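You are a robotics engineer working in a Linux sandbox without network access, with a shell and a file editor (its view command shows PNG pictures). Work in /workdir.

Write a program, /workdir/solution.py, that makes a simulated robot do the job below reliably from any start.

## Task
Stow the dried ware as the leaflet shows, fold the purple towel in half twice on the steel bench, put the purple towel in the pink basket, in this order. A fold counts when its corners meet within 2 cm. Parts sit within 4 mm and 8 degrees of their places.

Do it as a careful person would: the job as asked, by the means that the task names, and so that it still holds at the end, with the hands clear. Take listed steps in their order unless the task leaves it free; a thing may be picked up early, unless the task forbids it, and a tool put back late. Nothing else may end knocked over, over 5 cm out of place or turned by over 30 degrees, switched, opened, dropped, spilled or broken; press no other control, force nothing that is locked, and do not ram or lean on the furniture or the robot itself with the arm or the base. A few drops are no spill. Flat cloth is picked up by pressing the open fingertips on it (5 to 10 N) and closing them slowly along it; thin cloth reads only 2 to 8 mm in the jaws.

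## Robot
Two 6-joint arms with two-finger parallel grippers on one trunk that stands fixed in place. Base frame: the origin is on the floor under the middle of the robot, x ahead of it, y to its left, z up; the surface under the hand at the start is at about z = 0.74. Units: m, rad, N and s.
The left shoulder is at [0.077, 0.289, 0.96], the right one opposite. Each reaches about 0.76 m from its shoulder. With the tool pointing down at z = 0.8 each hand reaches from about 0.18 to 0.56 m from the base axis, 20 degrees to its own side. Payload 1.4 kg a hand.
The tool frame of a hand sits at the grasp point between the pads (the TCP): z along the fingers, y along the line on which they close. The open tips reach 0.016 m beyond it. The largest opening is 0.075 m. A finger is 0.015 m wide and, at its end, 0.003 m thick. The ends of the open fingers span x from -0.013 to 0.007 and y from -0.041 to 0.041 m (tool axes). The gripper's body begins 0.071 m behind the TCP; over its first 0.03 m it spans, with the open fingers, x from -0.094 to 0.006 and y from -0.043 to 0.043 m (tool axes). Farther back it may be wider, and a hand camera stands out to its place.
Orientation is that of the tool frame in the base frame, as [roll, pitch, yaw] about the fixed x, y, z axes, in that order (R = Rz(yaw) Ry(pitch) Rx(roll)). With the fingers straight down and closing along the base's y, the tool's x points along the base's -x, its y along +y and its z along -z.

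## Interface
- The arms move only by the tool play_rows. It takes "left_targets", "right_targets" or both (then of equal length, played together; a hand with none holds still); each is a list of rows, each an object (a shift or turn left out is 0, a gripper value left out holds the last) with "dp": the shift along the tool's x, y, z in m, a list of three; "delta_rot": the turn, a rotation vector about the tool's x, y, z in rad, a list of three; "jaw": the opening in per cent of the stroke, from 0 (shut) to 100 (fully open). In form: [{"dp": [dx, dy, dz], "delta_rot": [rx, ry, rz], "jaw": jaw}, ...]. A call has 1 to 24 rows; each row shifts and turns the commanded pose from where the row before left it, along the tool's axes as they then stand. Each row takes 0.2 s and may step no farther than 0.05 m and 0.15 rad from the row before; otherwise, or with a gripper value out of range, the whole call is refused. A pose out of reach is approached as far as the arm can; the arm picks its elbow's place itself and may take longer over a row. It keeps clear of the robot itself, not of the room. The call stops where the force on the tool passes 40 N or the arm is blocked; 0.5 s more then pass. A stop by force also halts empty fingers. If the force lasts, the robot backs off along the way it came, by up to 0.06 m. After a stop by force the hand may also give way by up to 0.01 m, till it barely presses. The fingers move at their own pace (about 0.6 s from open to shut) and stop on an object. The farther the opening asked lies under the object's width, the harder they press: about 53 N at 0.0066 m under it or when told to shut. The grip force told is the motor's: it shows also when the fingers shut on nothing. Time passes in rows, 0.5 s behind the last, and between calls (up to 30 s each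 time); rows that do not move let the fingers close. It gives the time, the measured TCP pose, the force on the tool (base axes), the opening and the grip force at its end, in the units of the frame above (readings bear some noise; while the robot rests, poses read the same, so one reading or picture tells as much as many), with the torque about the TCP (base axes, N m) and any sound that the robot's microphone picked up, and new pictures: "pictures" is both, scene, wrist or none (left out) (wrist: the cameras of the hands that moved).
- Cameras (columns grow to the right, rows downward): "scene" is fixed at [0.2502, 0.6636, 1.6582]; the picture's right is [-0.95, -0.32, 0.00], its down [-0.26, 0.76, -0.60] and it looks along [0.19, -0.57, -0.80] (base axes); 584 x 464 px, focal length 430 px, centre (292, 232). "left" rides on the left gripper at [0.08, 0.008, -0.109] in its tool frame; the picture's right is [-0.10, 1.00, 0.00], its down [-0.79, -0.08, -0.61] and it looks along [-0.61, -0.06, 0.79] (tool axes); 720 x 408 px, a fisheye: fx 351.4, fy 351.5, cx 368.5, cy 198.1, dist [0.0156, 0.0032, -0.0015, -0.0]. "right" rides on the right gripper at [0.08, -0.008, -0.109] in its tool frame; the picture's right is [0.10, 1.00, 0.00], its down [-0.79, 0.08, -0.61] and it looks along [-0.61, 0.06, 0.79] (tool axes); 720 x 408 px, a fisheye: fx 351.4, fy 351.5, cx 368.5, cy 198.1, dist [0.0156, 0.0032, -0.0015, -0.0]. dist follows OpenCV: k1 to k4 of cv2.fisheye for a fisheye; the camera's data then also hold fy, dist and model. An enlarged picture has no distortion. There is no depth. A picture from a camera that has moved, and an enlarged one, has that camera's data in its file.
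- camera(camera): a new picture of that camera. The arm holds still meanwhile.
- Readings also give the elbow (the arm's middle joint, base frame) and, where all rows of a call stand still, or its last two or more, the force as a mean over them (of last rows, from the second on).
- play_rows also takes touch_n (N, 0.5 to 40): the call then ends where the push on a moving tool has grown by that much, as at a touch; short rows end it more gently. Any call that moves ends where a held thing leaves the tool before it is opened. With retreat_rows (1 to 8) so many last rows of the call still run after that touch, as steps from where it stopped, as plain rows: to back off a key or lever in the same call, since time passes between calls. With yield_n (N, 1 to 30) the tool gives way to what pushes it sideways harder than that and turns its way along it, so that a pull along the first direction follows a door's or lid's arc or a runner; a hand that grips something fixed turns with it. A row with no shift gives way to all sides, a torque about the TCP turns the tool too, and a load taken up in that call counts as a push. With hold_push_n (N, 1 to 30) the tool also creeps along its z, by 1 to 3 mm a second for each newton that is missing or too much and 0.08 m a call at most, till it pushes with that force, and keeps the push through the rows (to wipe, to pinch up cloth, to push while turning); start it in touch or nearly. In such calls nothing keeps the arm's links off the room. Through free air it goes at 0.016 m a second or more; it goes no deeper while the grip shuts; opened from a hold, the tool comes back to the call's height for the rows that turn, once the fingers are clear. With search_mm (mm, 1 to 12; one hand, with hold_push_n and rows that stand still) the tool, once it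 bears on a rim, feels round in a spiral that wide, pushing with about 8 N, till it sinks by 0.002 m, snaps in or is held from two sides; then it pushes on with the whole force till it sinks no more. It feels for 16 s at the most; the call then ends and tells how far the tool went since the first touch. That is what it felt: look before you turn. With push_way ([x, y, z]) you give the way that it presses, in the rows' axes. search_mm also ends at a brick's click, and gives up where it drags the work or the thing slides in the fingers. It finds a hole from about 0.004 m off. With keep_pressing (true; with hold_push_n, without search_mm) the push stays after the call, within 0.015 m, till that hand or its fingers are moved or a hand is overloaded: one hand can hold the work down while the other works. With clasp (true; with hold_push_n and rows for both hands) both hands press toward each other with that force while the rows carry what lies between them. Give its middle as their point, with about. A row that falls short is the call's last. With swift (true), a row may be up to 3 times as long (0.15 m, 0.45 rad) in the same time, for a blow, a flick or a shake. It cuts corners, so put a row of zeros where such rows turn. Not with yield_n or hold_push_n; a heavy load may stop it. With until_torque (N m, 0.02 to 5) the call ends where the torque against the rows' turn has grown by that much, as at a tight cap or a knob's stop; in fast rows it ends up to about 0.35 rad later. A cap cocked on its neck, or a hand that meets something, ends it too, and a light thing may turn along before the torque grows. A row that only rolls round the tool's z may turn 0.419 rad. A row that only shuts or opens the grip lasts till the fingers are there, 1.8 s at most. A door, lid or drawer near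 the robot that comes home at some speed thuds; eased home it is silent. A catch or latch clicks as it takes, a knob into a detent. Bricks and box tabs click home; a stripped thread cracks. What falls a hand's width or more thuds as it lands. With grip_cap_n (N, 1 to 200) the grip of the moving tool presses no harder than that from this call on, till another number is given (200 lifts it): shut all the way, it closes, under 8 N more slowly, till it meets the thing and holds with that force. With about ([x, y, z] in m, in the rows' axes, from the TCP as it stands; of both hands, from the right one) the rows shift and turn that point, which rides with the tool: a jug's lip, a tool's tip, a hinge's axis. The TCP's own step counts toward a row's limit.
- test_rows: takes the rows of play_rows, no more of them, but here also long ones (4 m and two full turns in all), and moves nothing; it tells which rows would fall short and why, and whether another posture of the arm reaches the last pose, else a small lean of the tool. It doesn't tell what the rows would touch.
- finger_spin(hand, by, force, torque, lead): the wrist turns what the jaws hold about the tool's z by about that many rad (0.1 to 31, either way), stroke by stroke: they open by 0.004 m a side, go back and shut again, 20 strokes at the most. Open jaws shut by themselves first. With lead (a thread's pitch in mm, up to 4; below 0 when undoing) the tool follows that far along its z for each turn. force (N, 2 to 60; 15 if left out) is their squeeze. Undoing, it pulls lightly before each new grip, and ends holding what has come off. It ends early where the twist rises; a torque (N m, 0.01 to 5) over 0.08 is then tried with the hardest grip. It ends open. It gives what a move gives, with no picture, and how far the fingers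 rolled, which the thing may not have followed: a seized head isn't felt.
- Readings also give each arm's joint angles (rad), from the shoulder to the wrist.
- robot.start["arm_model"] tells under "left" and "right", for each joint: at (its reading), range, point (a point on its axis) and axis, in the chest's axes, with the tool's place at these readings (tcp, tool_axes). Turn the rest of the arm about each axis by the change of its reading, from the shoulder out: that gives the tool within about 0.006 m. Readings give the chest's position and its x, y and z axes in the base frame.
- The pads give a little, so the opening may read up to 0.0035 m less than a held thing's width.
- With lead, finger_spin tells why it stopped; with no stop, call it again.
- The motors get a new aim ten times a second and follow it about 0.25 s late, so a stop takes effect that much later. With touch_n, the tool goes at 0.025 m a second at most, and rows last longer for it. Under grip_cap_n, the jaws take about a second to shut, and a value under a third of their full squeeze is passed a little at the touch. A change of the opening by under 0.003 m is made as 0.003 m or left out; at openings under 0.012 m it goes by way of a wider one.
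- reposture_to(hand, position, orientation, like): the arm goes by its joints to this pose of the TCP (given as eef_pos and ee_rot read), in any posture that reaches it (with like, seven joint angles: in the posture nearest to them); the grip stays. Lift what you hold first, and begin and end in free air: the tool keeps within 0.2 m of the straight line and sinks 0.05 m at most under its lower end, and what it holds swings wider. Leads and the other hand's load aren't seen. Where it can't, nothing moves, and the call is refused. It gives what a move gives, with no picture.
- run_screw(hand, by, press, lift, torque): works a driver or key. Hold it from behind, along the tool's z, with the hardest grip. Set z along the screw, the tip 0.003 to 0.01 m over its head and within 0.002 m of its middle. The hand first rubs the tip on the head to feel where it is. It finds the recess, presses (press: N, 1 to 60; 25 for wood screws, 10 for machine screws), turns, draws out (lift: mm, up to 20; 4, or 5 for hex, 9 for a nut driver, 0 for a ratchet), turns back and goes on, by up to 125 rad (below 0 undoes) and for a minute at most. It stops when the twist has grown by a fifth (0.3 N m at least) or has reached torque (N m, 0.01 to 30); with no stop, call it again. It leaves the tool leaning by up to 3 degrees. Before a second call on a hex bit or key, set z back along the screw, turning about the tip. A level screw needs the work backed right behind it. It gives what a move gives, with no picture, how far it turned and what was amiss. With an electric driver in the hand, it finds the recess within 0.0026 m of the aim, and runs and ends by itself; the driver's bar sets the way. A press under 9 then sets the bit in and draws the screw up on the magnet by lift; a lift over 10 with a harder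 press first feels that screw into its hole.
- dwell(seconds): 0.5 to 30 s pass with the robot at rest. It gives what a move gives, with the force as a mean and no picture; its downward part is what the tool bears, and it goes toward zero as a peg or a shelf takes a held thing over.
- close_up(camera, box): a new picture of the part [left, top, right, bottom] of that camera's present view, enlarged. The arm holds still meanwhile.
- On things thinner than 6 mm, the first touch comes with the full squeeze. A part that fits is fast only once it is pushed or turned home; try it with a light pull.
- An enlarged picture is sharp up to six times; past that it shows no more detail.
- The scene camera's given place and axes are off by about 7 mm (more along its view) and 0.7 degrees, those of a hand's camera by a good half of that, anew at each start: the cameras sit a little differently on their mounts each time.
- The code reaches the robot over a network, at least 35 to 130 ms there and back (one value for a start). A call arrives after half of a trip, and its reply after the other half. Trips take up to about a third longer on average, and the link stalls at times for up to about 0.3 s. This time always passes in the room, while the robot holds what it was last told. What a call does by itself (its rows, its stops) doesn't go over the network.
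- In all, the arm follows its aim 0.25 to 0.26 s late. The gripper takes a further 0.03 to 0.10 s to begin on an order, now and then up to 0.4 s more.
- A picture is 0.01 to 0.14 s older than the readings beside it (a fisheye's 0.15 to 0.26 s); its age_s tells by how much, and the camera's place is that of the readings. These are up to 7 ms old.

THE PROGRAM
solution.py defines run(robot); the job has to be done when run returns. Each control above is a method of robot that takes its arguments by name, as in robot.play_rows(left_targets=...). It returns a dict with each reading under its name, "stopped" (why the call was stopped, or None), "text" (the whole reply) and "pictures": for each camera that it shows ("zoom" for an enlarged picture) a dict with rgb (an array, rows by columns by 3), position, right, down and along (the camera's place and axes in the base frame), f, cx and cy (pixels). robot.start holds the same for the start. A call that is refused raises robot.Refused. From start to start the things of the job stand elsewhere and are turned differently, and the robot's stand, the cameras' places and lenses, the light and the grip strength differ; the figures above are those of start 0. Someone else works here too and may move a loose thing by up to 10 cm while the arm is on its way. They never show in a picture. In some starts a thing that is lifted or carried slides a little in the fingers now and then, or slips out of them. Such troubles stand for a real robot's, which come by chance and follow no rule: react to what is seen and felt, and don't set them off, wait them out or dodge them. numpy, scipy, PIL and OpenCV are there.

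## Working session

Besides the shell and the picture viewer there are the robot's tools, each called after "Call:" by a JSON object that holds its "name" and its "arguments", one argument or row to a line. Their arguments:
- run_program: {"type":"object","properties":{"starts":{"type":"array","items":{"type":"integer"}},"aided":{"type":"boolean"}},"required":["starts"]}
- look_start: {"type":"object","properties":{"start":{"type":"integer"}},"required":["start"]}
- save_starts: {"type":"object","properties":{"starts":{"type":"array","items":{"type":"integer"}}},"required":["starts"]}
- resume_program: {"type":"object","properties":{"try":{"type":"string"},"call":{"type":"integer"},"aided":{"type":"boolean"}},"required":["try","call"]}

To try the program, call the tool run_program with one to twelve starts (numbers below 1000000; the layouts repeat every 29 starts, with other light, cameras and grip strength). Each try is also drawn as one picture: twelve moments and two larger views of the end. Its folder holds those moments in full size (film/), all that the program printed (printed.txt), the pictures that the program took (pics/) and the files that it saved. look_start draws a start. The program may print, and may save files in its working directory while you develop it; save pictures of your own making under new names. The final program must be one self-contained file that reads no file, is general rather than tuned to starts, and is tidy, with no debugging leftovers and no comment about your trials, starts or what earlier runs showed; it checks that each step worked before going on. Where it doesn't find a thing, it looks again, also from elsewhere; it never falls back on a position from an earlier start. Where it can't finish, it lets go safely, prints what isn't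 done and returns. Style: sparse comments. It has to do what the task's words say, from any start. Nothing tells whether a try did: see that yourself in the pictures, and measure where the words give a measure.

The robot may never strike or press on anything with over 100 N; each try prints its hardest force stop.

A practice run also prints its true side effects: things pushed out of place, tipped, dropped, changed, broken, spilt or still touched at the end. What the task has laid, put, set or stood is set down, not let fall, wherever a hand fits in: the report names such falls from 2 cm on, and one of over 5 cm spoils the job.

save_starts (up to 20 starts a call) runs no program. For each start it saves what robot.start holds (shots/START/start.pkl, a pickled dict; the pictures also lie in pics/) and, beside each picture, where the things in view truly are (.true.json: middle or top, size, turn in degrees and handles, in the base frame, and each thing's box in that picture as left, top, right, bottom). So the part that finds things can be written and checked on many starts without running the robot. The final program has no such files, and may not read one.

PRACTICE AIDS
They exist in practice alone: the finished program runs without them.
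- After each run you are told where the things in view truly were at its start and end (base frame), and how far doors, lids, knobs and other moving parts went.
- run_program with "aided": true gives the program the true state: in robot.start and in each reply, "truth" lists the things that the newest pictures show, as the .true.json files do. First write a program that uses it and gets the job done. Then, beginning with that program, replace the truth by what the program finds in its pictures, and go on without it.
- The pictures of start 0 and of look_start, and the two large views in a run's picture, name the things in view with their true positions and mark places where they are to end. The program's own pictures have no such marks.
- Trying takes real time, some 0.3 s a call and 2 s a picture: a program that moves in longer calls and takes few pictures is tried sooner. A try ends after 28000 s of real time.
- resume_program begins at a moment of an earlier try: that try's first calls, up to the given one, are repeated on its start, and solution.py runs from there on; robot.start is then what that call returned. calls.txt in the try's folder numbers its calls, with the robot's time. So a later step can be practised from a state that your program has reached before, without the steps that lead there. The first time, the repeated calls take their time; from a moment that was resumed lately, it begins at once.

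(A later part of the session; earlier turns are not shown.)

```bash
cd /workdir && cat src/c_sight.py
```

```text
# How red, green and blue change from the inside of an edge to its outside.
ANY, BRIGHTER, DARKER = vec(0, 0, 0), vec(0.33, 0.33, 0.33), vec(-0.33, -0.33, -0.33)
INTO_BLUE, OUT_OF_BLUE = vec(-1.3, 0, 0.8), vec(1.3, 0, -0.8)


def wire(points, sense=ANY, tube=0.0):
    """Outline rows (point, tangent, sense, tube radius) along a chain of points, the inside to its left."""
    a, b = np.asarray(points[:-1], float), np.asarray(points[1:], float)
    return np.c_[(a + b) / 2, unit(b - a), np.tile(np.r_[sense, tube], (len(a), 1))]


def line(a, b, sense=ANY, tube=0.0, step=0.012):
    return wire(np.linspace(a, b, max(1, round(np.linalg.norm(np.subtract(b, a)) / step)) + 1), sense, tube)


def rod(a, b, tube, step=0.012):
    return np.r_[line(a, b, ANY, tube, step), line(b, a, ANY, tube, step)]


def circle(radius, z, sense=ANY, tube=0.0, count=48):
    a = np.linspace(0, 2 * np.pi, count + 1)
    r = radius / np.cos(np.pi / count)
    return wire(np.c_[r * np.cos(a), r * np.sin(a), np.full(len(a), z)], sense, tube)


def oblong(length, width, z, corner, sense=ANY, tube=0.0, step=0.015):
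    x, y = length / 2, width / 2
    ends = [((x, corner - y), (x, y - corner)), ((x - corner, y), (corner - x, y)),
            ((-x, y - corner), (-x, corner - y)), ((corner - x, -y), (x - corner, -y))]
    return np.concatenate([line(at(a, z), at(b, z), sense, tube, step) for a, b in ends])


def finger_outline(gap):
    rows = []
    for s in (1, -1):
        points = (FINGER + vec(0, gap / 2, 0)) * (1, s, 1)
        rows += [line(a, b, BRIGHTER, step=0.003) for a, b in zip(points[::s][:-1], points[::s][1:])]
    return np.concatenate(rows)


FINGER = np.array([[77, 168, -400], [73, 114, -260], [64, 66, -120], [64, 41, 20], [52, 25, 160], [52, 0, 160],
                   [-51, 0, 160], [-153, 0, 60], [-388, 0, -300]]) * 1e-4
FINGER_HULL = np.r_[FINGER, np.array([[8, 21, -52], [8, 24, -68], [8, 0, -72], [-60, 0, -68], [-30, 22, -68]]) * 1e-3]
PALM_HULL = np.array([[x, y, z] for x in (0.006, -0.1) for y in (-0.052, 0.052) for z in (-0.068, -0.13)])


class Kind:
    """A sort of thing: its outline about the middle of its foot, the finer one that shows from close by,
    and the discs (radius, height) by which it hides others."""

    def __init__(self, name, outline, foot=BENCH, discs=(), detail=None):
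        self.name, self.outline, self.foot, self.discs = name, outline, foot, discs
        self.detail = outline if detail is None else detail
        self.radius, self.height = discs[0] if discs else (0, 0)


def basin(name, radius, height, floor):
    """A steel basin shows both sides of its rim's bead, its flange's inner edge and rings on its floor."""
    flange = circle(radius - 0.0098, height - 0.002)
    outline = np.r_[circle(radius, height, BRIGHTER, -0.0012), circle(radius, height, DARKER, 0.0012, 24),
                    flange[::2], circle(floor, 0.0014, DARKER)]
    detail = np.r_[circle(radius, height, ANY, -0.0012), circle(radius, height, ANY, 0.0012), flange, circle(floor, 0.0014),
                   circle(1.113 * floor, 0.0052)[::2], circle(0.44 * floor, 0.0014)[::2], circle(0.531 * floor, 0.0014)[::2]]
    return Kind(name, outline, TRAY_FLOOR, ((radius + 0.001, height + 0.001), (0.75 * radius, height / 2), (floor, 0)), detail)


TRAY_FLOOR = BENCH + 0.004
BOWL = Kind("bowl", circle(0.0582, 0.0525, INTO_BLUE), TRAY_FLOOR, ((0.061, 0.053), (0.053, 0.03), (0.036, 0.008)),
            circle(0.0582, 0.0525, INTO_BLUE, count=96))
SMALL_BASIN = basin("small basin", 0.0777, 0.0493, 0.0439)
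LARGE_BASIN = basin("large basin", 0.0916, 0.0546, 0.0513)
RING = Kind("ring", np.r_[circle(0.0572, 0.0075, DARKER), circle(0.0615, 0.0085, BRIGHTER)])
# The stand's axes have their origin in the ring.
POSTS = [(vec(0.0735, y, 0.01), vec(0.0735, y, 0.255)) for y in (-0.102, -0.3365)]
RAIL = vec(0.0735, -0.122, 0.275), vec(0.0735, -0.316, 0.275)
PEGS = [(vec(0.0735, y, 0.275), vec(0.015, y, 0.28)) for y in (-0.137, -0.217, -0.297)]
STAND = Kind("stand", np.concatenate([RING.outline, *[rod(a, b, 0.004, 0.02) for a, b in (*POSTS, RAIL)],
                                      line((-0.0988, 0.09, 0.003), (-0.0988, -0.34, 0.003), BRIGHTER, step=0.015)]))
TRAY = Kind("tray", oblong(0.33, 0.31, 0.006, 0.02, OUT_OF_BLUE, 0.005))
ON_BENCH, ROUND = vec(0.1, 0.1, 0.0005, 1e-5, 1e-5, 0.3), vec(0.1, 0.1, 0.0005, 1e-5, 1e-5, 1e-5)
LOOSE = vec(0.1, 0.1, 0.02, 0.06, 0.06, 1e-5)


class Thing:
    """Something seen; x is its shift and turn, in a frame (pivot, axes), from where it was first taken to be."""

    def __init__(self, kind, p, R=None, spread=ROUND, frame=None):
        self.kind, self.outline, self.landmark = kind, kind.outline, True
        self.base = np.asarray(p, float), np.eye(3) if R is None else R
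        self.origin, self.axes = frame or (self.base[0], np.eye(3))
        self.x, self.mean, self.spread = np.zeros(6), np.zeros(6), spread

    @property
    def pivot(self):
        return self.origin + self.axes @ self.x[:3]

    @property
    def p(self):
        return self.pivot + turn(self.axes @ self.x[3:]) @ (self.base[0] - self.origin)

    @property
    def R(self):
        return turn(self.axes @ self.x[3:]) @ self.base[1]

    @property
    def twists(self):
        return twists(self.pivot, self.axes)

    def point(self, *local):
        return self.p + self.R @ vec(*local)


def grid(*ranges):
    """All mixes of up to six ranges (half width, step) as rows of shift and turn."""
    axes = [np.arange(-round(r[0] / r[1]), round(r[0] / r[1]) + 1) * r[1] if r else [0.0] for r in ranges]
    return np.stack(np.meshgrid(*axes, *[[0.0]] * (6 - len(axes)), indexing="ij"), -1).reshape(-1, 6)


def twists(p, R=np.eye(3)):
    """Velocity at the origin and spin for shifts along, and turns about, the axes R at p."""
    return np.block([[R, np.cross(p, R.T).T], [np.zeros((3, 3)), R]])


class View(Camera):
    """A hand's picture; x is the slack in the arm's joints when it was taken."""

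    SLACK = np.radians([0.12, 0.1, 0.12, 0.2, 0.15, 0.15])

    def __init__(self, data, arm):
        super().__init__(data)
        self.arm, self.q, self.gap = arm, arm.q, arm.gap
        self.load = arm.chain.load(self.q, arm.burden)
        self.x, self.mean, self.spread = np.zeros(6), np.zeros(6), self.SLACK
        self.zoom = self.f[0] / 351
        self.grain = max(1.0, self.zoom / 2)
        self.image = cv2.GaussianBlur(self.rgb.astype(np.float32), (0, 0), 0.7 * self.grain)
        self.marks, self.maps = {}, {}
        self.update()
        self.mask()

    def update(self):
        arm = self.arm
        frames = arm.chain.frames(self.q + arm.bent(self.load, self.x))
        t, R = frames[-1]
        self.hand = p, R = arm.placed(t + R @ Chain.TCP_AT, R @ Chain.TCP_AXES)
        mp, mR = arm.camera_in_hand()
        self.p, self.R = p + R @ mp, R @ mR
        points, axes = arm.placed(np.array([t + r @ c for (t, r), c in zip(frames, Chain.AXIS_AT)]),
                                  np.array([r @ a for (_, r), a in zip(frames, arm.chain.axes)]).T)
        joints = np.r_[np.cross(points, axes.T).T, axes]
        self.twists = np.c_[joints, twists(arm.foot + arm.x[6:9])[:, :5], twists(self.p, R),
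                            joints[:, 1:4] * self.load[1:4], joints]

    def mask(self, margin=4):
        """Works out which pixels the gripper leaves clear."""
        clear = np.ones(self.rgb.shape[:2], np.uint8)
        for hull in [(FINGER_HULL + vec(0, self.gap / 2, 0)) * (1, s, 1) for s in (1, -1)] + [PALM_HULL]:
            points = np.concatenate([(hull[:, None] * t + hull * (1 - t)).reshape(-1, 3) for t in (0.25, 0.5, 1)])
            pixels = self.project(self.hand[0] + points @ self.hand[1].T).clip(-5000, 5000)
            cv2.fillConvexPoly(clear, cv2.convexHull(pixels.astype(np.int32)), 0)
        if self.dist is not None:
            rows, columns = np.indices(clear.shape)
            clear[np.hypot(columns - self.centre[0], rows - self.centre[1]) > 385] = 0
        self.room = cv2.distanceTransform(np.pad(clear, 1), cv2.DIST_L2, 3)[1:-1, 1:-1] / self.zoom - margin

    def frame_of(self, thing):
        return self.hand if thing.kind is FINGERS else (thing.p, thing.R)

    def edges(self, thing, rows):
        """Where outline rows lie in the room, as this camera sees them."""
        p, R = self.frame_of(thing)
        P, T = p + rows[:, :3] @ R.T, rows[:, 3:6] @ R.T
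        return P + rows[:, 9:] * unit(np.cross(P - self.p, T)), T

    def hidden(self, P, things):
        out = np.zeros(len(P), bool)
        for thing in things:
            eye, local = (self.p - thing.p) @ thing.R, (P - thing.p) @ thing.R
            for radius, z in thing.kind.discs:
                t = (z - eye[2]) / np.minimum(local[:, 2] - eye[2], -1e-6)
                out |= (t > 0) & (t < 1) & (np.linalg.norm((eye + t[:, None] * (local - eye))[:, :2], axis=1) < radius + 0.003)
        return out

    def edge_map(self, sense, tolerance):
        """At half size and for 16 directions: how clear an edge of this sense lies within tolerance."""
        key = (*sense, tolerance)
        if key not in self.maps:
            small = cv2.GaussianBlur(cv2.resize(self.image, None, fx=0.5, fy=0.5, interpolation=cv2.INTER_AREA),
                                     (0, 0), 0.5 * self.grain)
            level = cv2.blur(small, (5, 5)) + 15
            slope = (cv2.Sobel(small, -1, 1, 0) + 1j * cv2.Sobel(small, -1, 0, 1)) / (8 * level)
            g = slope @ sense.astype(np.float32) if sense.any() else np.sqrt((slope ** 2).mean(-1))
            strength = np.abs(g) ** 2 / (np.abs(g) ** 2 + 0.035 ** 2)
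            size = 1 + 2 * round(tolerance * self.zoom / 2)
            disc = cv2.getStructuringElement(cv2.MORPH_ELLIPSE, (size, size))
            layers = []
            for a in np.arange(16) * np.pi / 8:
                c = np.cos(np.angle(g) - a)
                layers.append(cv2.dilate((strength * (c.clip(0) if sense.any() else c) ** 12).astype(np.float32), disc))
            self.maps[key] = np.array(layers)
        return self.maps[key]

    def tried(self, thing, rows, trials):
        """Pixels and directions of outline rows for each trial (shift, turn) of a thing."""
        P, T = self.edges(thing, rows)
        R = Rotation.from_rotvec(trials[:, 3:] @ thing.axes.T).as_matrix().transpose(0, 2, 1)
        moved = thing.pivot + trials[:, None, :3] @ thing.axes.T + (P - thing.pivot) @ R
        u = self.project(moved)
        return u, unit(self.project(moved + 1e-4 * T @ R) - u)

    def sharpness(self, thing, rows, trials):
        """For each trial: how steeply the picture changes across the outline, from 0 to 1."""
        if "slopes" not in self.maps:
            level = np.log(self.image + 15) * self.grain / 8
            self.maps["slopes"] = cv2.Sobel(level, -1, 1, 0), cv2.Sobel(level, -1, 0, 1)
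        u, t = self.tried(thing, rows, trials)
        g = sample(self.maps["slopes"][1], u) * t[..., :1] - sample(self.maps["slopes"][0], u) * t[..., 1:]
        m = np.where(rows[:, 6:9].any(1), (g * rows[:, 6:9]).sum(-1).clip(0), np.sqrt((g ** 2).mean(-1)))
        return (m / (m + 0.04)).mean(1)

    def polish(self, thing, others=(), first=1500):
        """Searches a thing's spread for the sharpest fit of its fine outline; gives how far that fit stands out."""
        chance, spread = np.random.default_rng(0), thing.spread
        for count in (first, *[250] * 9):
            rows = self.visible(thing, others, thing.kind.detail)
            if len(rows) < 0.2 * len(thing.kind.detail):
                return 0.0
            trials = np.r_[np.zeros((1, 6)), chance.normal(size=(count, 6)) * spread]
            score = self.sharpness(thing, rows, trials)
            best = (300 * score - (((thing.x + trials - thing.mean) / thing.spread) ** 2).sum(1) / 2).argmax()
            thing.x = thing.x + trials[best]
            spread = spread * (0.4 if count == first else 0.7)
        around = chance.normal(size=(100, 6)) * (0.008, 0.008, 0.008, 0, 0, 0)
        return score[best] - np.median(self.sharpness(thing, rows, around))

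    def votes(self, thing, trials, tolerance=3, most=48, least=0.4):
        """For each trial (shift, turn) of a thing: the share of its outline that lies on edges."""
        rows = thing.outline[::int(np.ceil(len(thing.outline) / most))]
        out = []
        for part in np.array_split(trials, len(trials) // 2000 + 1):
            u, t = self.tried(thing, rows, part)
            way = np.round(np.arctan2(t[..., 0], -t[..., 1]) * 8 / np.pi).astype(int) % 16
            x, y = np.moveaxis(u.clip(0, self.size - 1).astype(int), -1, 0)
            seen = self.sees(u) & ((self.room[y, x] > 0) | (thing.kind is FINGERS))
            score = np.zeros(seen.shape)
            for sense in np.unique(rows[:, 6:9], axis=0):
                k = (rows[:, 6:9] == sense).all(1)
                score[:, k] = self.edge_map(sense, tolerance)[way[:, k], y[:, k] // 2, x[:, k] // 2]
            out.append((score * seen).sum(1) / np.maximum(seen.sum(1) + 0.08 * len(rows), least * len(rows)))
        return np.concatenate(out)

    def visible(self, thing, others=(), rows=None):
        """The rows of a thing's outline that this picture can show."""
        rows = thing.outline if rows is None else rows
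        P, _ = self.edges(thing, rows)
        u = self.project(P)
        seen = self.sees(u, 4)
        if thing.kind is not FINGERS:
            seen &= (sample(self.room, u) > 0) & ~self.hidden(P, [o for o in others if o is not thing])
            for radius, z in thing.kind.discs[:1]:
                eye, local = (self.p - thing.p) @ thing.R, rows[:, :3]
                cross = eye + (z - eye[2]) / np.minimum(local[:, 2:] - eye[2], -1e-6) * (local - eye)
                seen &= (local[:, 2] > z - 0.01) | (np.linalg.norm(cross[:, :2], axis=1) < radius - 0.012)
        return rows[seen]

    def profiles(self, thing, reach, others=()):
        """Edge strength across each visible outline point, at half-pixel steps out to reach."""
        rows = self.visible(thing, others)
        P, T = self.edges(thing, rows)
        u = self.project(P)
        t = unit(self.project(P + 1e-4 * T) - u)
        n = t[:, ::-1] * (-1, 1)
        half = int(np.ceil(2 * reach * self.zoom / self.grain)) + 2
        steps = np.arange(-half, half + 1) * 0.5 * self.grain
        along = vec(-2, -1, 0, 1, 2)[:, None] * self.grain
        shades = sample(self.image, u[:, None, None] + steps[:, None, None] * n[:, None, None]
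                        + along * t[:, None, None]).mean(2)
        slope = (shades[:, 2:] - shades[:, :-2]) / (ndimage.uniform_filter1d(shades, 17, axis=1)[:, 1:-1] + 15)
        sense = rows[:, None, 6:9]
        score = np.where(sense.any(-1), (slope * sense).sum(-1), np.sqrt((slope ** 2).mean(-1)))
        return rows, u, n, steps[1:-1], score

    def trace(self, thing, reach, others=()):
        """The edges found near a thing's outline, and how many were looked for."""
        rows, u, n, steps, score = self.profiles(thing, reach, others)
        a, b, c = score[:, :-2], score[:, 1:-1], score[:, 2:]
        worth = np.where((b >= a) & (b > c) & (b > 0.018), b / (np.abs(b) + 0.15), 0)
        worth = worth * np.exp(-(steps[1:-1] / (reach * self.zoom)) ** 2)
        i, k = np.arange(len(u)), worth.argmax(1)
        a, b, c, found = a[i, k], b[i, k], c[i, k], worth[i, k] > 0
        offset = steps[k + 1] + 0.25 * self.grain * (a - c) / np.minimum(a - 2 * b + c, -1e-9)
        return (rows[found], (u + offset[:, None] * n)[found], n[found]), len(rows)

    def misfit(self, thing, marks):
        """Misfit of traced edges (fisheye pixels) and its change with the thing's motion."""
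        rows, u, n = marks
        P, _ = self.edges(thing, rows)
        seen = self.project(P + np.r_[np.zeros((1, 3)), 1e-5 * np.eye(3)][:, None])
        across = ((seen - u) * n).sum(-1) / self.zoom
        g = (across[1:] - across[0]).T / 1e-5
        return across[0], np.c_[g, np.cross(P, g)]

    def normal_equations(self, thing, marks, scale):
        r, W = self.misfit(thing, marks)
        w = 1 / (1 + (r / scale) ** 2) ** 2 / (0.25 * max(scale, 1) ** 2) / (1 + len(r) / 12)
        return W.T @ (W * w[:, None]), W.T @ (r * w)

    def fit(self, thing, reaches=(8, 4, 2, 2), others=()):
        """Fits one thing to this picture; gives the share of its visible outline that agrees, and that size."""
        for reach in reaches:
            marks, count = self.trace(thing, reach, others)
            for _ in range(2):
                A, b = self.normal_equations(thing, marks, 0.6 * reach)
                T = thing.twists * thing.spread
                thing.x -= thing.spread * np.linalg.solve(T.T @ A @ T + np.eye(6),
                                                          T.T @ b + (thing.x - thing.mean) / thing.spread)
        return self.agreement(thing, others)

    def agreement(self, thing, others=()):
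        marks, count = self.trace(thing, 2, others)
        return (np.abs(self.misfit(thing, marks)[0]) < 1).sum() / max(count, 1), count / len(thing.outline)

    def spot(self, kind, around, span, spread, others=(), step=0.006, heights=None, turns=None, R=None, most=8):
        """Things of a kind within span of a place, each fitted to this picture: (agreement, thing), best first."""
        probe = Thing(kind, around, R)
        trials = grid((span, step), (span, step), heights, None, None, turns)
        places = probe.p + trials[:, :3]
        trials = trials[(np.linalg.norm(places - self.p, axis=1) < 0.75) & self.sees(self.project(places), -80 * self.zoom)]
        if not len(trials):
            return []
        score, found = self.votes(probe, trials, 4, 32), []
        for _ in range(most):
            if score.max() < 0.3:
                break
            best = trials[score.argmax()]
            thing = Thing(kind, around, R, spread)
            thing.x, thing.mean = best.copy(), best * (1, 1, 0, 0, 0, 1)
            share, seen = self.fit(thing, others=others)
            share *= min(1, seen / 0.55)
            score[np.linalg.norm(trials[:, :2] - best[:2], axis=1) < (0.06 if share > 0.85 else 0.02)] = 0
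            found.append((share, thing))
        found.sort(key=lambda f: -f[0])
        return [f for i, f in enumerate(found) if all(dist(f[1].p, g[1].p) > 0.03 for g in found[:i])]

    def align(self, things, others, doubt):
        """Turns the camera, by up to doubt (rad), till known things lie on their edges."""
        parts = []
        for thing in things:
            rows = self.visible(thing, others)
            P, T = self.edges(thing, rows)
            parts.append(np.c_[P - self.p, T, rows[:, 6:9], np.zeros(len(P))])
        rows = np.concatenate(parts + [np.zeros((0, 10))])
        if len(rows) < 20:
            return
        whole = Thing(Kind("all", rows), self.p, spread=np.r_[[0.2 * doubt] * 3, [doubt] * 3])
        trials = grid(None, None, None, *[(doubt, 0.012)] * 3)
        score = self.votes(whole, trials, 4, 120, 0.8) * (1 - 0.05 * (trials ** 2).sum(1) / doubt ** 2)
        whole.x = trials[score.argmax()].copy()
        self.fit(whole, (8, 5, 3, 2) if doubt > 0.03 else (5, 3, 2))
        self.p, self.R = self.p - whole.R.T @ whole.x[:3], whole.R.T @ self.R


FINGERS = Kind("fingers", None)


def adjust(views, scales=(1.0, 1.0)):
    """Fits the arms' calibrations and the things' places to all traced edges at once."""
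    blocks = list(dict.fromkeys([b for view in views for b in (view.arm, view, *view.marks)]))
    ends = np.cumsum([len(b.x) for b in blocks])
    index = {b: np.arange(end - len(b.x), end) for b, end in zip(blocks, ends)}
    for scale in scales:
        H = np.eye(ends[-1])
        g = np.concatenate([(b.x - b.mean) / b.spread for b in blocks])
        for view in views:
            view.update()
            for thing, marks in view.marks.items():
                A, b = view.normal_equations(thing, marks, scale)
                T = np.c_[-view.twists, thing.twists] * np.r_[view.arm.spread, view.spread, thing.spread]
                if thing.kind is FINGERS:
                    T[:, :11] = T[:, 17:] = 0
                i = np.r_[index[view.arm], index[view], index[thing]]
                H[np.ix_(i, i)] += T.T @ A @ T
                g[i] += T.T @ b
        step = np.linalg.solve(H, g)
        for b in blocks:
            b.x = b.x - b.spread * step[index[b]]
    for view in views:
        view.update()
```

```bash
cd /workdir && cat src/d_room.py
```

```text
WARE = {BOWL: BOWLS, LARGE_BASIN: 1, SMALL_BASIN: 1}
SURE = {BOWL: 0.7, SMALL_BASIN: 0.5, LARGE_BASIN: 0.5}


def hand_points(p, R, gap):
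    """Points on a hand's outside: those of the fingers, and those of its body and camera."""
    finger = np.array([[0, 3, 16], [6, 7, -12], [-22, 5, -12], [8, 17, -40], [-38, 12, -40], [8, 24, -68], [-50, 22, -68]]) * 1e-3
    body = [(x, y, z) for x in (0.006, -0.045, -0.094) for y in (-0.05, 0, 0.05) for z in (-0.07, -0.11)]
    body += [(x, y, z) for x in (0.05, 0.098) for y in (-0.024, 0.024) for z in (-0.095, -0.135)]
    body += [(x, y, z) for x in (-0.005, -0.085) for y in (-0.04, 0.04) for z in (-0.17, -0.24)]
    fingers = np.concatenate([(finger + vec(0, gap / 2, 0)) * (1, s, 1) for s in (1, -1)])
    return p + fingers @ R.T, p + np.array(body) @ R.T


class Room:
    """What the cameras have shown: things that stand still serve as landmarks for the arms' calibration."""

    def __init__(self, body):
        self.body, self.robot = body, body.robot
        self.views, self.things = [], []
        self.fixed, self.stand, self.left_bound = 0, None, np.inf

    def all_of(self, kind):
        return [t for t in self.things if t.kind is kind]

    def snap(self, arm):
        return View(self.robot.camera(camera=arm.side)["pictures"][arm.side], arm)

    def mark(self, view, reach, others=()):
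        others = [*self.things, *others]
        for thing in self.things:
            view.marks.pop(thing, None)
            if thing.landmark and np.linalg.norm(thing.p - view.p) < 0.8:
                marks, count = view.trace(thing, reach, others)
                close = (np.abs(view.misfit(thing, marks)[0]) < 0.5 * reach).sum()
                if close >= max(8, 0.45 * count):
                    view.marks[thing] = marks

    def take_in(self, view, doubt=0.02, others=()):
        """Adds a picture: finds where it was taken from, and improves the calibration by it."""
        view.align([t for t in self.things if t.landmark and np.linalg.norm(t.p - view.p) < 0.8], [*self.things, *others], doubt)
        self.mark(view, 3, others)
        self.views = self.views[:self.fixed] + self.views[self.fixed:][-24:] + [view]
        adjust(self.views, (30, 10, 3, 1) if doubt > 0.03 else (6, 2))
        self.mark(view, 2, others)
        adjust(self.views, (1,))
        view.arm.slack = view.x
        return view

    def look(self, arm, others=()):
        return self.take_in(self.snap(arm), others=others)

    def locate(self, view, thing):
        """A loose thing as this picture shows it; it may have been moved. None if it is not seen."""
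        seen = Thing(thing.kind, thing.p)
        others = [t for t in self.things if t is not thing]
        share, size = view.fit(seen, (4, 2, 2), others)
        if share < SURE[thing.kind] or size < 0.35:
            found = [f for f in view.spot(thing.kind, thing.p, 0.13, ROUND, others, 0.005)
                     if f[0] > SURE[thing.kind] and all(dist(f[1].p, t.p) > 0.09 for t in others if t.kind.discs)]
            if not found:
                return None
            seen = found[0][1]
        self.things = [*others, seen]
        return seen

    def clearance(self, points, skip=()):
        """About how far the nearest of these points stays from the bench and what stands on it."""
        gaps = [points[:, 2] - BENCH - 0.008, np.maximum(points[:, 0] - 0.11, np.abs(points[:, 1]) - 0.24),
                self.left_bound - points[:, 1]]
        for thing in self.things:
            if thing.kind.discs and thing not in skip:
                gaps.append(np.maximum(np.linalg.norm((points - thing.p)[:, :2], axis=1) - thing.kind.radius,
                                       points[:, 2] - thing.p[2] - thing.kind.height))
        local = (points - self.stand.p) @ self.stand.R
        for a, b in (*POSTS, RAIL, *PEGS):
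            t = ((local - a) @ (b - a) / ((b - a) @ (b - a))).clip(0, 1)
            gaps.append(np.linalg.norm(local - a - t[:, None] * (b - a), axis=1) - 0.015)
        return np.min(gaps)

    def find_fingers(self, view):
        """The fingers' outline tells how the camera sits on its mount."""
        arm, fingers = view.arm, Thing(FINGERS, np.zeros(3))
        fingers.outline = finger_outline(view.gap)
        if not any(v.arm is arm for v in self.views):
            trials = grid(*[(0.0135, 0.0015)] * 3)
            arm.x[11:14] -= trials[view.votes(fingers, trials, 2).argmax(), :3] @ view.hand[1]
            view.update()
        view.marks[fingers] = view.trace(fingers, 3)[0]
        view.mask()

    def explore(self, view):
        """Takes in a picture of an arm that is not calibrated yet, and the bowls that it shows."""
        count = sum(v.arm is view.arm and len(v.marks) > 1 for v in self.views)
        self.find_fingers(view)
        if count:
            self.take_in(view, (0.08, 0.06, 0.045)[min(count, 3) - 1])
        else:
            self.views.append(view)
        if len(self.all_of(BOWL)) < BOWLS or not count:
            for share, seen in view.spot(BOWL, at(view.p + 0.25 * view.R[:, 2], TRAY_FLOOR), 0.35, LOOSE, self.things,
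                                         step=0.008, heights=(0.02, 0.02)):
                if share > 0.87 and np.linalg.norm(seen.p - view.p) < 0.5 and self.free(seen.p, 0.11):
                    self.things.append(Thing(BOWL, at(seen.p, TRAY_FLOOR)))
                    view.marks[self.things[-1]] = view.trace(seen, 2, self.things)[0]
            adjust(self.views, (30, 10, 3, 1))
        view.maps = {}
        return [t for t in view.marks if t.kind is BOWL]

    def free(self, places, room):
        out = np.ones(np.shape(places)[:-1], bool)
        for thing in self.things:
            if thing.kind.discs:
                out &= np.linalg.norm((places - thing.p)[..., :2], axis=-1) > room
        return out

    def vote(self, views, kind, around, span, step=0.006, turns=None, R=None, room=0.0):
        """The best place for a thing by several pictures, fitted to them; with its agreement."""
        thing = Thing(kind, at(around, kind.foot), R, ROUND if turns is None else ON_BENCH)
        trials = grid((span[0], step), (span[1], step), None, None, None, turns)
        trials = trials[self.free(thing.p + trials[:, :3], room)]
        places, score = thing.p + trials[:, :3], np.zeros(len(trials))
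        for view in views:
            near = np.linalg.norm(places - view.p, axis=1) < 0.6
            near &= view.sees(view.project(places), -1000 * np.abs(kind.outline[:, :2]).max())
            if near.any():
                score[near] += np.maximum(view.votes(thing, trials[near], 4, 32) - 0.25, 0)
        best = 0.0, np.zeros(6)
        for _ in range(3):
            thing.x = thing.mean = trials[score.argmax()]
            score[np.linalg.norm(trials[:, :2] - thing.x[:2], axis=1) < 2.5 * step] = 0
            best = max(best, (self.refit(views, thing), thing.x), key=lambda f: f[0])
        share, thing.x = best
        thing.mean = thing.x * (1, 1, 0, 0, 0, 1)
        return thing, share

    def refit(self, views, thing, reaches=(10, 6, 3, 2)):
        """Fits one thing to several pictures; gives the share of its visible outline that agrees."""
        views = [v for v in views if np.linalg.norm(thing.p - v.p) < 0.6]
        for reach in reaches:
            traced = [(v, v.trace(thing, reach, self.things)[0]) for v in views]
            for _ in range(2):
                sums = [v.normal_equations(thing, marks, 0.6 * reach) for v, marks in traced]
                A, b = sum(s[0] for s in sums) + np.zeros((6, 6)), sum(s[1] for s in sums) + np.zeros(6)
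                T = thing.twists * thing.spread
                thing.x = thing.x - thing.spread * np.linalg.solve(
                    T.T @ A @ T + np.eye(6), T.T @ b + (thing.x - thing.mean) / thing.spread)
        return self.agreement(views, thing)

    def agreement(self, views, thing):
        shares = np.array([v.agreement(thing, self.things) for v in views if np.linalg.norm(thing.p - v.p) < 0.6] + [(0, 0.1)])
        return shares[:, 0] @ shares[:, 1] / max(shares[:, 1].sum(), 0.6)

    def forget(self, thing):
        self.things.remove(thing)
        for view in self.views:
            view.marks.pop(thing, None)

    def take_stock(self):
        """Drops what was wrongly taken for a bowl, and seeks missing ware in the pictures so far."""
        for bowl in self.all_of(BOWL):
            if self.agreement(self.views, bowl) < 0.45:
                self.forget(bowl)
        for kind, count in WARE.items():
            while len(self.all_of(kind)) < count and self.seek(kind, (0.4, -0.1), (0.26, 0.66), SURE[kind] - 0.08, room=0.115):
                pass
        return all(len(self.all_of(kind)) >= count for kind, count in WARE.items())

    def settle(self):
        for reach in (3, 2):
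            for view in self.views:
                self.mark(view, reach)
            adjust(self.views, (reach / 2,) * 2)

    def vantage(self, arm, target, R, distance=0.3, above=20):
        """A hand's pose from which its camera sees the target just over the fingertips."""
        ray = vec(-np.sin(np.radians(38 - above)), 0, np.cos(np.radians(38 - above)))
        return target - R @ (arm.mount[0] + distance * ray), R

    def seek(self, kind, around, span, least, views=None, **search):
        """Adds a thing if the pictures so far show it clearly."""
        thing, share = self.vote(views or self.views, kind, around, span, **search)
        if share < least:
            return None
        self.things.append(thing)
        self.settle()
        return thing

    def ware_middle(self, arm):
        places = [t.p for t in self.things if t.kind.discs and t.p[1] * arm.sign > 0]
        return at(np.mean(places, axis=0), BENCH + 0.04) if places else None

    def tour(self, poses):
        self.body.move({arm: [pose] for arm, pose in poses.items()}, rest=3, jaw=OPEN)
        for arm in poses:
            self.explore(self.snap(arm))

    def survey(self):
        """Finds the ware, the trays and the stand, and calibrates both arms on them."""
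        left, right = arms = self.body.arms
        for places in (((0.25, 0.24), (0.22, -0.46)), ((0.3, 0.33), (0.2, -0.58)), ((0.3, 0.15), (0.3, -0.35))):
            poses = {arm: (at(p, 0.98), tool()) for arm, p in zip(arms, places) if self.ware_middle(arm) is None}
            if poses:
                self.tour(poses)
        if any(self.ware_middle(arm) is None for arm in arms):
            raise GiveUp("no bowls were found")
        for tilt, roll, distance in ((22, -75, 0.29), (8, 35, 0.33), (20, -20, 0.3)):
            middles = {arm: self.ware_middle(arm) for arm in arms}
            self.tour({arm: self.vantage(arm, p, tool(arm.azimuth(p), tilt, roll * arm.sign), distance)
                       for arm, p in middles.items()})
            self.take_stock()
        for arm in arms:
            self.seek(TRAY, self.ware_middle(arm), (0.12, 0.12), 0.6, [v for v in self.views if v.arm is arm],
                      step=0.008, turns=(0.2, 0.05))
        middle = (self.ware_middle(left)[1] + self.ware_middle(right)[1]) / 2
        self.tour({arm: (vec(0.37, middle + 0.17 * arm.sign, 0.96), tool(-20 * arm.sign, 15)) for arm in arms})
        ring, share = self.vote(self.views[-4:], RING, (0.6, middle), (0.15, 0.3), room=0.12)
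        if share < 0.5:
            raise GiveUp("the stand was not found")
        self.stand = self.seek(STAND, ring.p, (0.003, 0.003), 0.3, step=0.003, turns=(0.3, 0.01))
        self.fixed = len(self.views)
        self.left_bound = max(t.p[1] for t in self.all_of(BOWL)) + 0.095
```

```bash
cd /workdir && cat src/e_ware.py src/dev.py e.py mk.sh
```

```text
# For a pinch on the rim: its radius and height, the slope of the wall, how deep the tips go, the mass, the nesting step.
PINCH = {BOWL: (0.0595, 0.053, 22, 0.009, 0.2),
         SMALL_BASIN: (0.0745, 0.05, 42, 0.02, 0.1),
         LARGE_BASIN: (0.0885, 0.056, 42, 0.024, 0.15)}
SEATS = 0.008, 0.012, 0.016
BOWL_STEP = 0.009
FLOORS = {BOWL: 0.009, SMALL_BASIN: 0.004, LARGE_BASIN: 0.004}
AJAR = 0.032
CLEAR = {BOWL: 0.25, SMALL_BASIN: 0.1, LARGE_BASIN: 0.1}


def pinch_pose(kind, centre, azimuth, side, lean):
    """The hand's pose for a pinch on the rim of an upright vessel."""
    radius, height, slope, depth, _ = PINCH[kind]
    square = tool(azimuth + 180, slope, 90 * side)
    R = square @ about((0, 1, 0), lean)
    return centre + radius * heading(azimuth) + height * UP + depth * square[:, 2] - TIP * R[:, 2] + 0.003 * R[:, 0], R


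def upright(axis):
    """The least turn that makes an axis vertical."""
    return turn(unit(np.cross(axis, UP)) * np.arccos(np.clip(axis[2], -1, 1)))


class Job:
    """What the steps share: the robot, the room and ways through it."""

    def __init__(self, room):
        self.room, self.body = room, room.body

    def travel(self, arm, p, R, over=0.9, **options):
        """Goes up, across and down to a pose."""
        start, R0 = arm.goal()
        path = [(at(start, over), R0)] if start[2] < over - 0.01 and dist(start, p) > 0.03 else []
        if p[2] < over - 0.01 and dist(start, p) > 0.03:
            path.append((at(p, over), R))
        return self.body.move({arm: [*path, (p, R)]}, **options)

    def park(self, arm, **options):
        if dist(arm.p, (0.26, 0.33 * arm.sign)) > 0.02:
            self.travel(arm, vec(0.26, 0.33 * arm.sign, 0.97), tool(), 0.95, **options)

    def ease(self, arm, p, R, gap, skip=(), back=0.0, spare=0.06):
        """How well a pose suits: 0 is best, above 1 it cannot be taken."""
        reach = min(arm.spare(p, R), arm.spare(p + back * UP, R))
        if reach < spare:
            return 9.0
        fingers, body = hand_points(p, R, gap)
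        room = min(self.room.clearance(fingers, skip), self.room.clearance(body) - 0.004)
        inner = dist(p - 0.2 * R[:, 2], arm.foot)
        if room < 0.002 or inner < 0.13:
            return 9.0
        return 0.35 * max(0, 1 - reach / 0.3) + 0.4 * max(0, 1 - room / 0.015) + 0.2 * max(0, 1 - inner / 0.2)


class Stacking(Job):
    """Nests the basins and bowls on the stand's ring."""

    def __init__(self, room):
        super().__init__(room)
        self.stack = []

    def seat(self):
        """Where the foot of the next vessel belongs."""
        level = len(self.stack)
        z = BENCH + SEATS[min(level, 2)] + BOWL_STEP * max(level - 2, 0)
        return at(self.stack[-1].p if level > 2 else self.room.stand.p, z)

    def hover(self):
        return max([BENCH + 0.04] + [t.p[2] + t.kind.height for t in self.stack]) + 0.012

    def plan(self, arm, thing):
        """The pinch that suits both the vessel's place and its seat; None if there is none."""
        kind, seat, plans = thing.kind, self.seat(), []
        home = arm.azimuth(seat) + 180
        for side in (1, -1):
            for lean in (0, -12, -24, -36, -45):
                there = min(self.ease(arm, *pinch_pose(kind, seat, home + a, side, lean), 0.02, self.stack,
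                                      self.hover() - seat[2], 0.12) for a in range(-90, 91, 10))
                if there < 1:
                    here, azimuth = min((self.ease(arm, *pinch_pose(kind, thing.p, a, side, lean), AJAR, [thing], 0.07), a)
                                        for a in range(0, 360, 10))
                    plans.append((here + there + abs(lean) / 100, azimuth, side, lean))
        return min(plans)[1:] if plans and min(plans)[0] < 5 else None

    def in_hand(self, view, held):
        """The held vessel's pose in the hand, measured anew; None if it is not there."""
        (p, R), (kind, offset, axes) = view.hand, held
        fits = []
        for spread, first in ((vec(0.0015, 0.0012, 0.0015, 0.04, 0.04, 0.02), 1500), (vec(0.003, 0.0015, 0.004, 0.12, 0.15, 0.03), 12000)):
            thing = Thing(kind, p + R @ offset, R @ axes, spread, (p + 0.01 * R[:, 2], R))
            fits.append((view.polish(thing, first=first) - 0.02 * len(fits), thing))
            if fits[0][0] > 1.5 * CLEAR[kind]:
                break
        clear, thing = max(fits, key=lambda f: f[0])
        log('   in hand',np.round([f[0] for f in fits],2),(thing.x[:3]*1e3).round(1),np.degrees(thing.x[3:]).round(1),'tilt',np.degrees(np.arccos(thing.R[2,2])).round(1))
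        return (kind, R.T @ (thing.p - p), R.T @ thing.R) if clear > CLEAR[kind] else None

    def pick(self, arm, thing):
        body, room = self.body, self.room
        for _ in range(4):
            pinch = self.plan(arm, thing)
            log('plan',thing.kind.name,pinch)
            p, R = pinch_pose(thing.kind, thing.p, *pinch)
            self.travel(arm, p - 0.035 * R[:, 2] + 0.025 * UP, R, 0.88, jaw=AJAR, rest=3)
            seen = room.locate(room.look(arm), thing)
            if seen is None:
                raise GiveUp("lost")
            moved, thing = dist(seen.p, thing.p), seen
            log('   moved',moved)
            if moved < 0.012:
                break
        p, R = pinch_pose(thing.kind, thing.p, *pinch)
        body.go(arm, p - 0.02 * R[:, 2], R, step=0.02, rest=1)
        body.trim(arm, p - 0.02 * R[:, 2], R, 0.002, 1)
        body.shift(arm, 0.02 * R[:, 2], step=0.008, rest=1)
        body.trim(arm, p, R, 0.001, 2)
        log('   miss',(R.T@(arm.p-p)*1e3).round(1))
        p, R = arm.pose
        body.grip([arm], 0.012, 2)
        body.grip([arm], 0)
        held = thing.kind, R.T @ (thing.p - p), R.T
        room.things.remove(thing)
        arm.burden = PINCH[thing.kind][4]
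        body.shift(arm, 0.015 * UP, step=0.008, rest=3)
        state(body,'lifted',[arm])
        view=room.snap(arm); tr(body.robot.last,thing.kind,arm.p)
        return self.in_hand(view, held)

    def holding(self, arm, held, centre, spin=0.0, R=None):
        """The hand's pose that holds the vessel upright at a place."""
        R = arm.R if R is None else R
        R = about(UP, spin) @ upright(R @ held[2][:, 2]) @ R
        return centre - R @ held[1], R

    def carried(self, arm, held):
        p, R = arm.pose
        return Thing(held[0], p + R @ held[1], R @ held[2])

    def put(self, arm, held):
        body, room, kind = self.body, self.room, held[0]
        seat, high = self.seat(), self.hover()
        cost, spin = min((self.ease(arm, *self.holding(arm, held, seat, s), 0.02, self.stack, high - seat[2], 0.02), s) for s in range(0, 360, 4))
        log('   put',cost,spin)
        first = self.holding(arm, held, at(self.carried(arm, held).p, BENCH + 0.075))
        last = self.holding(arm, held, at(seat, high), spin)
        before = last[0] - 0.1 * heading(arm.azimuth(seat)), last[1]
        middle = arm.midway(first, before)
        middle = self.holding(arm, held, at(middle[0] + middle[1] @ held[1], max(high, BENCH + 0.075)), R=middle[1])
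        body.move({arm: [first, middle, before, last]}, step=0.03, angle=0.1, rest=3)
        view = room.look(arm, [self.carried(arm, held)])
        log('   marks',[t.kind.name for t in view.marks],np.degrees(view.x).round(2))
        held = self.in_hand(view, held)
        away = unit(at(seat - arm.p, 0))
        if kind is SMALL_BASIN:
            seat = seat + 0.003 * away + 0.003 * UP
        p, R = self.holding(arm, held, seat + 0.008 * UP)
        body.trim(arm, at(p, arm.p[2]), R, 0.002, 1)
        body.shift(arm, (p[2] - arm.p[2]) * UP, step=0.012, rest=1)
        body.trim(arm, p, R, 0.001, 2)
        view = room.snap(arm)
        est=lambda tag: log('   %-5s'%tag,((self.carried(arm,held).p-at(room.stand.p,BENCH))*1e3).round(1),arm.force,arm.gap,tru(body.reply))
        est('above')
        held = self.in_hand(view, held)
        p, R = self.holding(arm, held, seat + 0.003 * UP)
        body.trim(arm, p, R, 0.001, 2); est('near')
        body.shift(arm, -0.005 * UP, step=0.003, rest=1); est('down')
        body.grip([arm], arm.gap + 0.007, 2); est('open')
        arm.burden = 0
        for i in range(2):
            body.shift(arm, -0.009 * arm.R[:, 2], step=0.004); est('back')
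        body.shift(arm, 0.045 * UP - 0.015 * arm.R[:, 2], jaw=AJAR, rest=3)
        thing = Thing(kind, self.seat(), spread=vec(0.004, 0.004, 0.002, 0.03, 0.03, 1e-5) if kind is BOWL else vec(0.004, 0.004, 0.001, 0.015, 0.015, 1e-5))
        view = room.look(arm, [thing])
        clear = view.polish(thing)
        log('   placed %.2f'%clear,((thing.p-at(room.stand.p,BENCH))*1e3).round(1),np.degrees(thing.x[3:5]).round(1),'away',away[:2].round(2),tru(body.robot.last,4))
        thing.landmark = False
        self.stack.append(thing)
        room.things.append(thing)
        if len(self.stack) < 4:
            for _ in range(3):
                if dist(thing.p, room.stand.p) < 0.002:
                    break
                self.drag(thing)

    def measure(self, arm, thing):
        view = self.room.look(arm)
        thing.mean = thing.x * (1, 1, 0, 0, 0, 0)
        clear = view.polish(thing)
        log('   measure %.2f'%clear,((thing.p-at(self.room.stand.p,BENCH))*1e3).round(1),np.degrees(thing.x[3:5]).round(1),arm.force,tru(self.body.robot.last,3))
        return clear

    def drag(self, thing):
        """Slides the top vessel to the middle, with the shut fingertips on its floor."""
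        body, room = self.body, self.room
        arm = min(body.arms, key=lambda a: dist(a.foot, thing.p))
        self.park(body.left if arm is body.right else body.right)
        az, floor = arm.azimuth(thing.p), thing.p + FLOORS[thing.kind] * UP
        R = next(R for R in (tool(az, tilt) for tilt in range(20, 50, 3)) if arm.spare(floor - 0.02 * R[:, 2], R) > 0.1)
        p = floor - TIP * R[:, 2] + 0.005 * R[2, 0] * -UP
        self.travel(arm, p - 0.07 * R[:, 2], R, 0.9, jaw=0)
        body.go(arm, p + 0.006 * UP, R, step=0.015, rest=3)
        self.measure(arm, thing)
        log('   drag',arm.side,np.degrees(np.arccos(-R[2,2])).round(),(arm.p-p)*1e3)
        body.shift(arm, (p[2] - arm.p[2] - 0.008) * UP, step=0.004, rest=3)
        log('   pressed',(arm.p-p)*1e3,(arm.goal()[0]-p)*1e3)
        for _ in range(4):
            self.measure(arm, thing)
            off = at(room.stand.p - thing.p, 0)
            if np.linalg.norm(off) < 0.001:
                break
            body.shift(arm, off, step=0.002, rest=3)
            log('   shifted',(arm.p-p)*1e3)
        body.go(arm, arm.p + 0.006 * UP, step=0.008)
        body.shift(arm, -0.07 * R[:, 2], jaw=OPEN * 0 + 0.0)
        body.shift(arm, 0.03 * UP, jaw=AJAR, rest=3)
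        self.measure(arm, thing)

    def run(self):
        room = self.room
        for kind in [LARGE_BASIN, SMALL_BASIN] + [BOWL] * BOWLS:
            loose = [t for t in room.all_of(kind) if t not in self.stack]
            thing = min(loose, key=lambda t: dist(t.p, room.stand.p) - (t.p[1] < 0))
            arm = self.body.left if thing.p[1] > room.stand.p[1] - 0.15 else self.body.right
            self.park(self.body.left if arm is self.body.right else self.body.right)
            self.put(arm, self.pick(arm, thing))

import pickle, os, time
np.set_printoptions(precision=4,suppress=True,linewidth=200)
LOGF=open('log.txt','w')
def log(*a):
    print(*a,file=LOGF,flush=True)
def state(b,tag='',arms=None):
    for a in arms or b.arms:
        p,R=a.pose; g=a.goal()
        log('%6.1f'%b.reply['time_s'],tag,a.side[0],p,'err',np.round((p-g[0])*1000,1),np.round(np.degrees(turn_of(R@g[1].T)),1),'F',a.force,'gap',a.gap,b.reply[a.side+'_grip_force'],b.reply['stopped'] or '')
def things(rep,name): return [t for t in rep.get('truth',[]) if name in t['name']]
class Tape:
    "records every call, so that a run can be replayed offline"
    def __init__(s,robot): s.r=robot; s.start=robot.start; s.calls=[]; s.Refused=robot.Refused; s.truth={}
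    def __getattr__(s,name):
        def f(**k):
            r=getattr(s.r,name)(**k); s.calls.append((name,k,r)); s.last=r
            if r.get('stopped'): log('   STOP',name,r['stopped'])
            return r
        return f
    def save(s): pickle.dump((s.start,s.calls),open('tape.pkl','wb'))
def szoom(robot,P,w):
    c=Camera(robot.start['pictures']['scene'])
    u,v=c.project(P); w=w*c.f[0]/np.linalg.norm(P-c.p); h=w*464/584
    u=np.clip(u,w/2,584-w/2); v=np.clip(v,h/2,464-h/2)
    return robot.close_up(camera='scene',box=[int(u-w/2),int(v-h/2),int(u+w/2),int(v+h/2)])
def wzoom(room,view,P,w):
    u,v=view.project(P); h=min(w,400); u=np.clip(u,w/2,720-w/2); v=np.clip(v,h/2,408-h/2)
    return View(room.robot.close_up(camera=view.arm.side,box=[int(u-w/2),int(v-h/2),int(u+w/2),int(v+h/2)])['pictures']['zoom'],view.arm)
def report(room):
    for a in room.body.arms:
        log(a.side,'off',np.degrees(a.x[:6]).round(2),'foot',(a.x[6:9]*1e3).round(1),np.degrees(a.x[9:11]).round(2),'mount',(a.x[11:14]*1e3).round(1),np.degrees(a.x[14:17]).round(2),'sag',np.degrees(a.x[17:]).round(2))
    log(' '.join(v.arm.side[0]+':'+''.join(t.kind.name[0] for t in v.marks) for v in room.views))
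    log([(t.kind.name,*np.round(t.p[:2]*1e3).astype(int).tolist()) for t in room.things])
STANDXY=[]
def tr(rep,kind,near):
    for t in things(rep,'stand'): STANDXY[:]=[vec(*t['centre'][:2],.74)+(0,.1245,0)]
    T=things(rep,{'bowl':'bowl','small basin':'small nest','large basin':'large nest'}[kind.name])
    if T and STANDXY:
        T=sorted(T,key=lambda t:np.linalg.norm(vec(*t['centre'])-near-(0,0,.2)) if dist(t['centre'],near)<.12 else 9)[:1]
        log('   TRUE',[(np.round((vec(*t['centre'])-STANDXY[0])*1e3,1).tolist(),t['tilt']) for t in T])

def tru(rep,last=2):
    for t in things(rep,'stand'): STANDXY[:]=[vec(*t['centre'][:2],.74)+(0,.1245,0)]
    T=[t for t in rep.get('truth',[]) if ('bowl' in t['name'] or 'basin' in t['name']) and STANDXY and dist(t['centre'],STANDXY[0])<.03]
    T.sort(key=lambda t:t['centre'][2]+(-.02 if 'large' in t['name'] else -.01 if 'small' in t['name'] else 0))
    return ' '.join('%s(%.0f %.0f %.0f|%d)'%(t['name'][0].upper(),*((vec(*t['centre'])-STANDXY[0])*1e3-(0,0,t['size'][2]*500)),t['tilt']) for t in T[-last:])
def checkpoint(name,robot,obj):
    room=obj if isinstance(obj,Room) else obj.room; r=room.robot
    room.robot=room.body.robot=room.body.left.robot=room.body.right.robot=None
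    for v in room.views: v.maps={}
    import types,sys
    class P(pickle.Pickler):
        def persistent_id(s,o):
            if isinstance(o,(type,Kind)):
                for k,v in G.items():
                    if v is o: return k
    P(open(name+'.ck','wb')).dump(obj); log('checkpoint',name,len(robot.calls))
    room.robot=room.body.robot=room.body.left.robot=room.body.right.robot=r
def restore(path,robot):
    class U(pickle.Unpickler):
        def persistent_load(s,k): return G[k]
    obj=U(open(path,'rb')).load(); room=obj if isinstance(obj,Room) else obj.room
    room.robot=room.body.robot=room.body.left.robot=room.body.right.robot=robot
    return obj
G=globals()
def run(robot):
  robot=Tape(robot)
  try:
    b=Robot(robot); L,R=b.arms; room=Room(b); t0=time.process_time()
    pass
    room.survey(); report(room); log(time.process_time()-t0,b.reply['time_s'])
    for c in robot.calls: tru(c[2])
    st=Stacking(room); st.run(); log(tru(robot.last,9))
    try: checkpoint('stacked',robot,st)
    except Exception as e: log('ck',e)
  finally: robot.save()
#!/bin/bash
# dev build: core + dev helpers + e.py
cat src/[a-h]_*.py src/dev.py ${1:-e.py} > solution.py; python3 -m py_compile solution.py
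```

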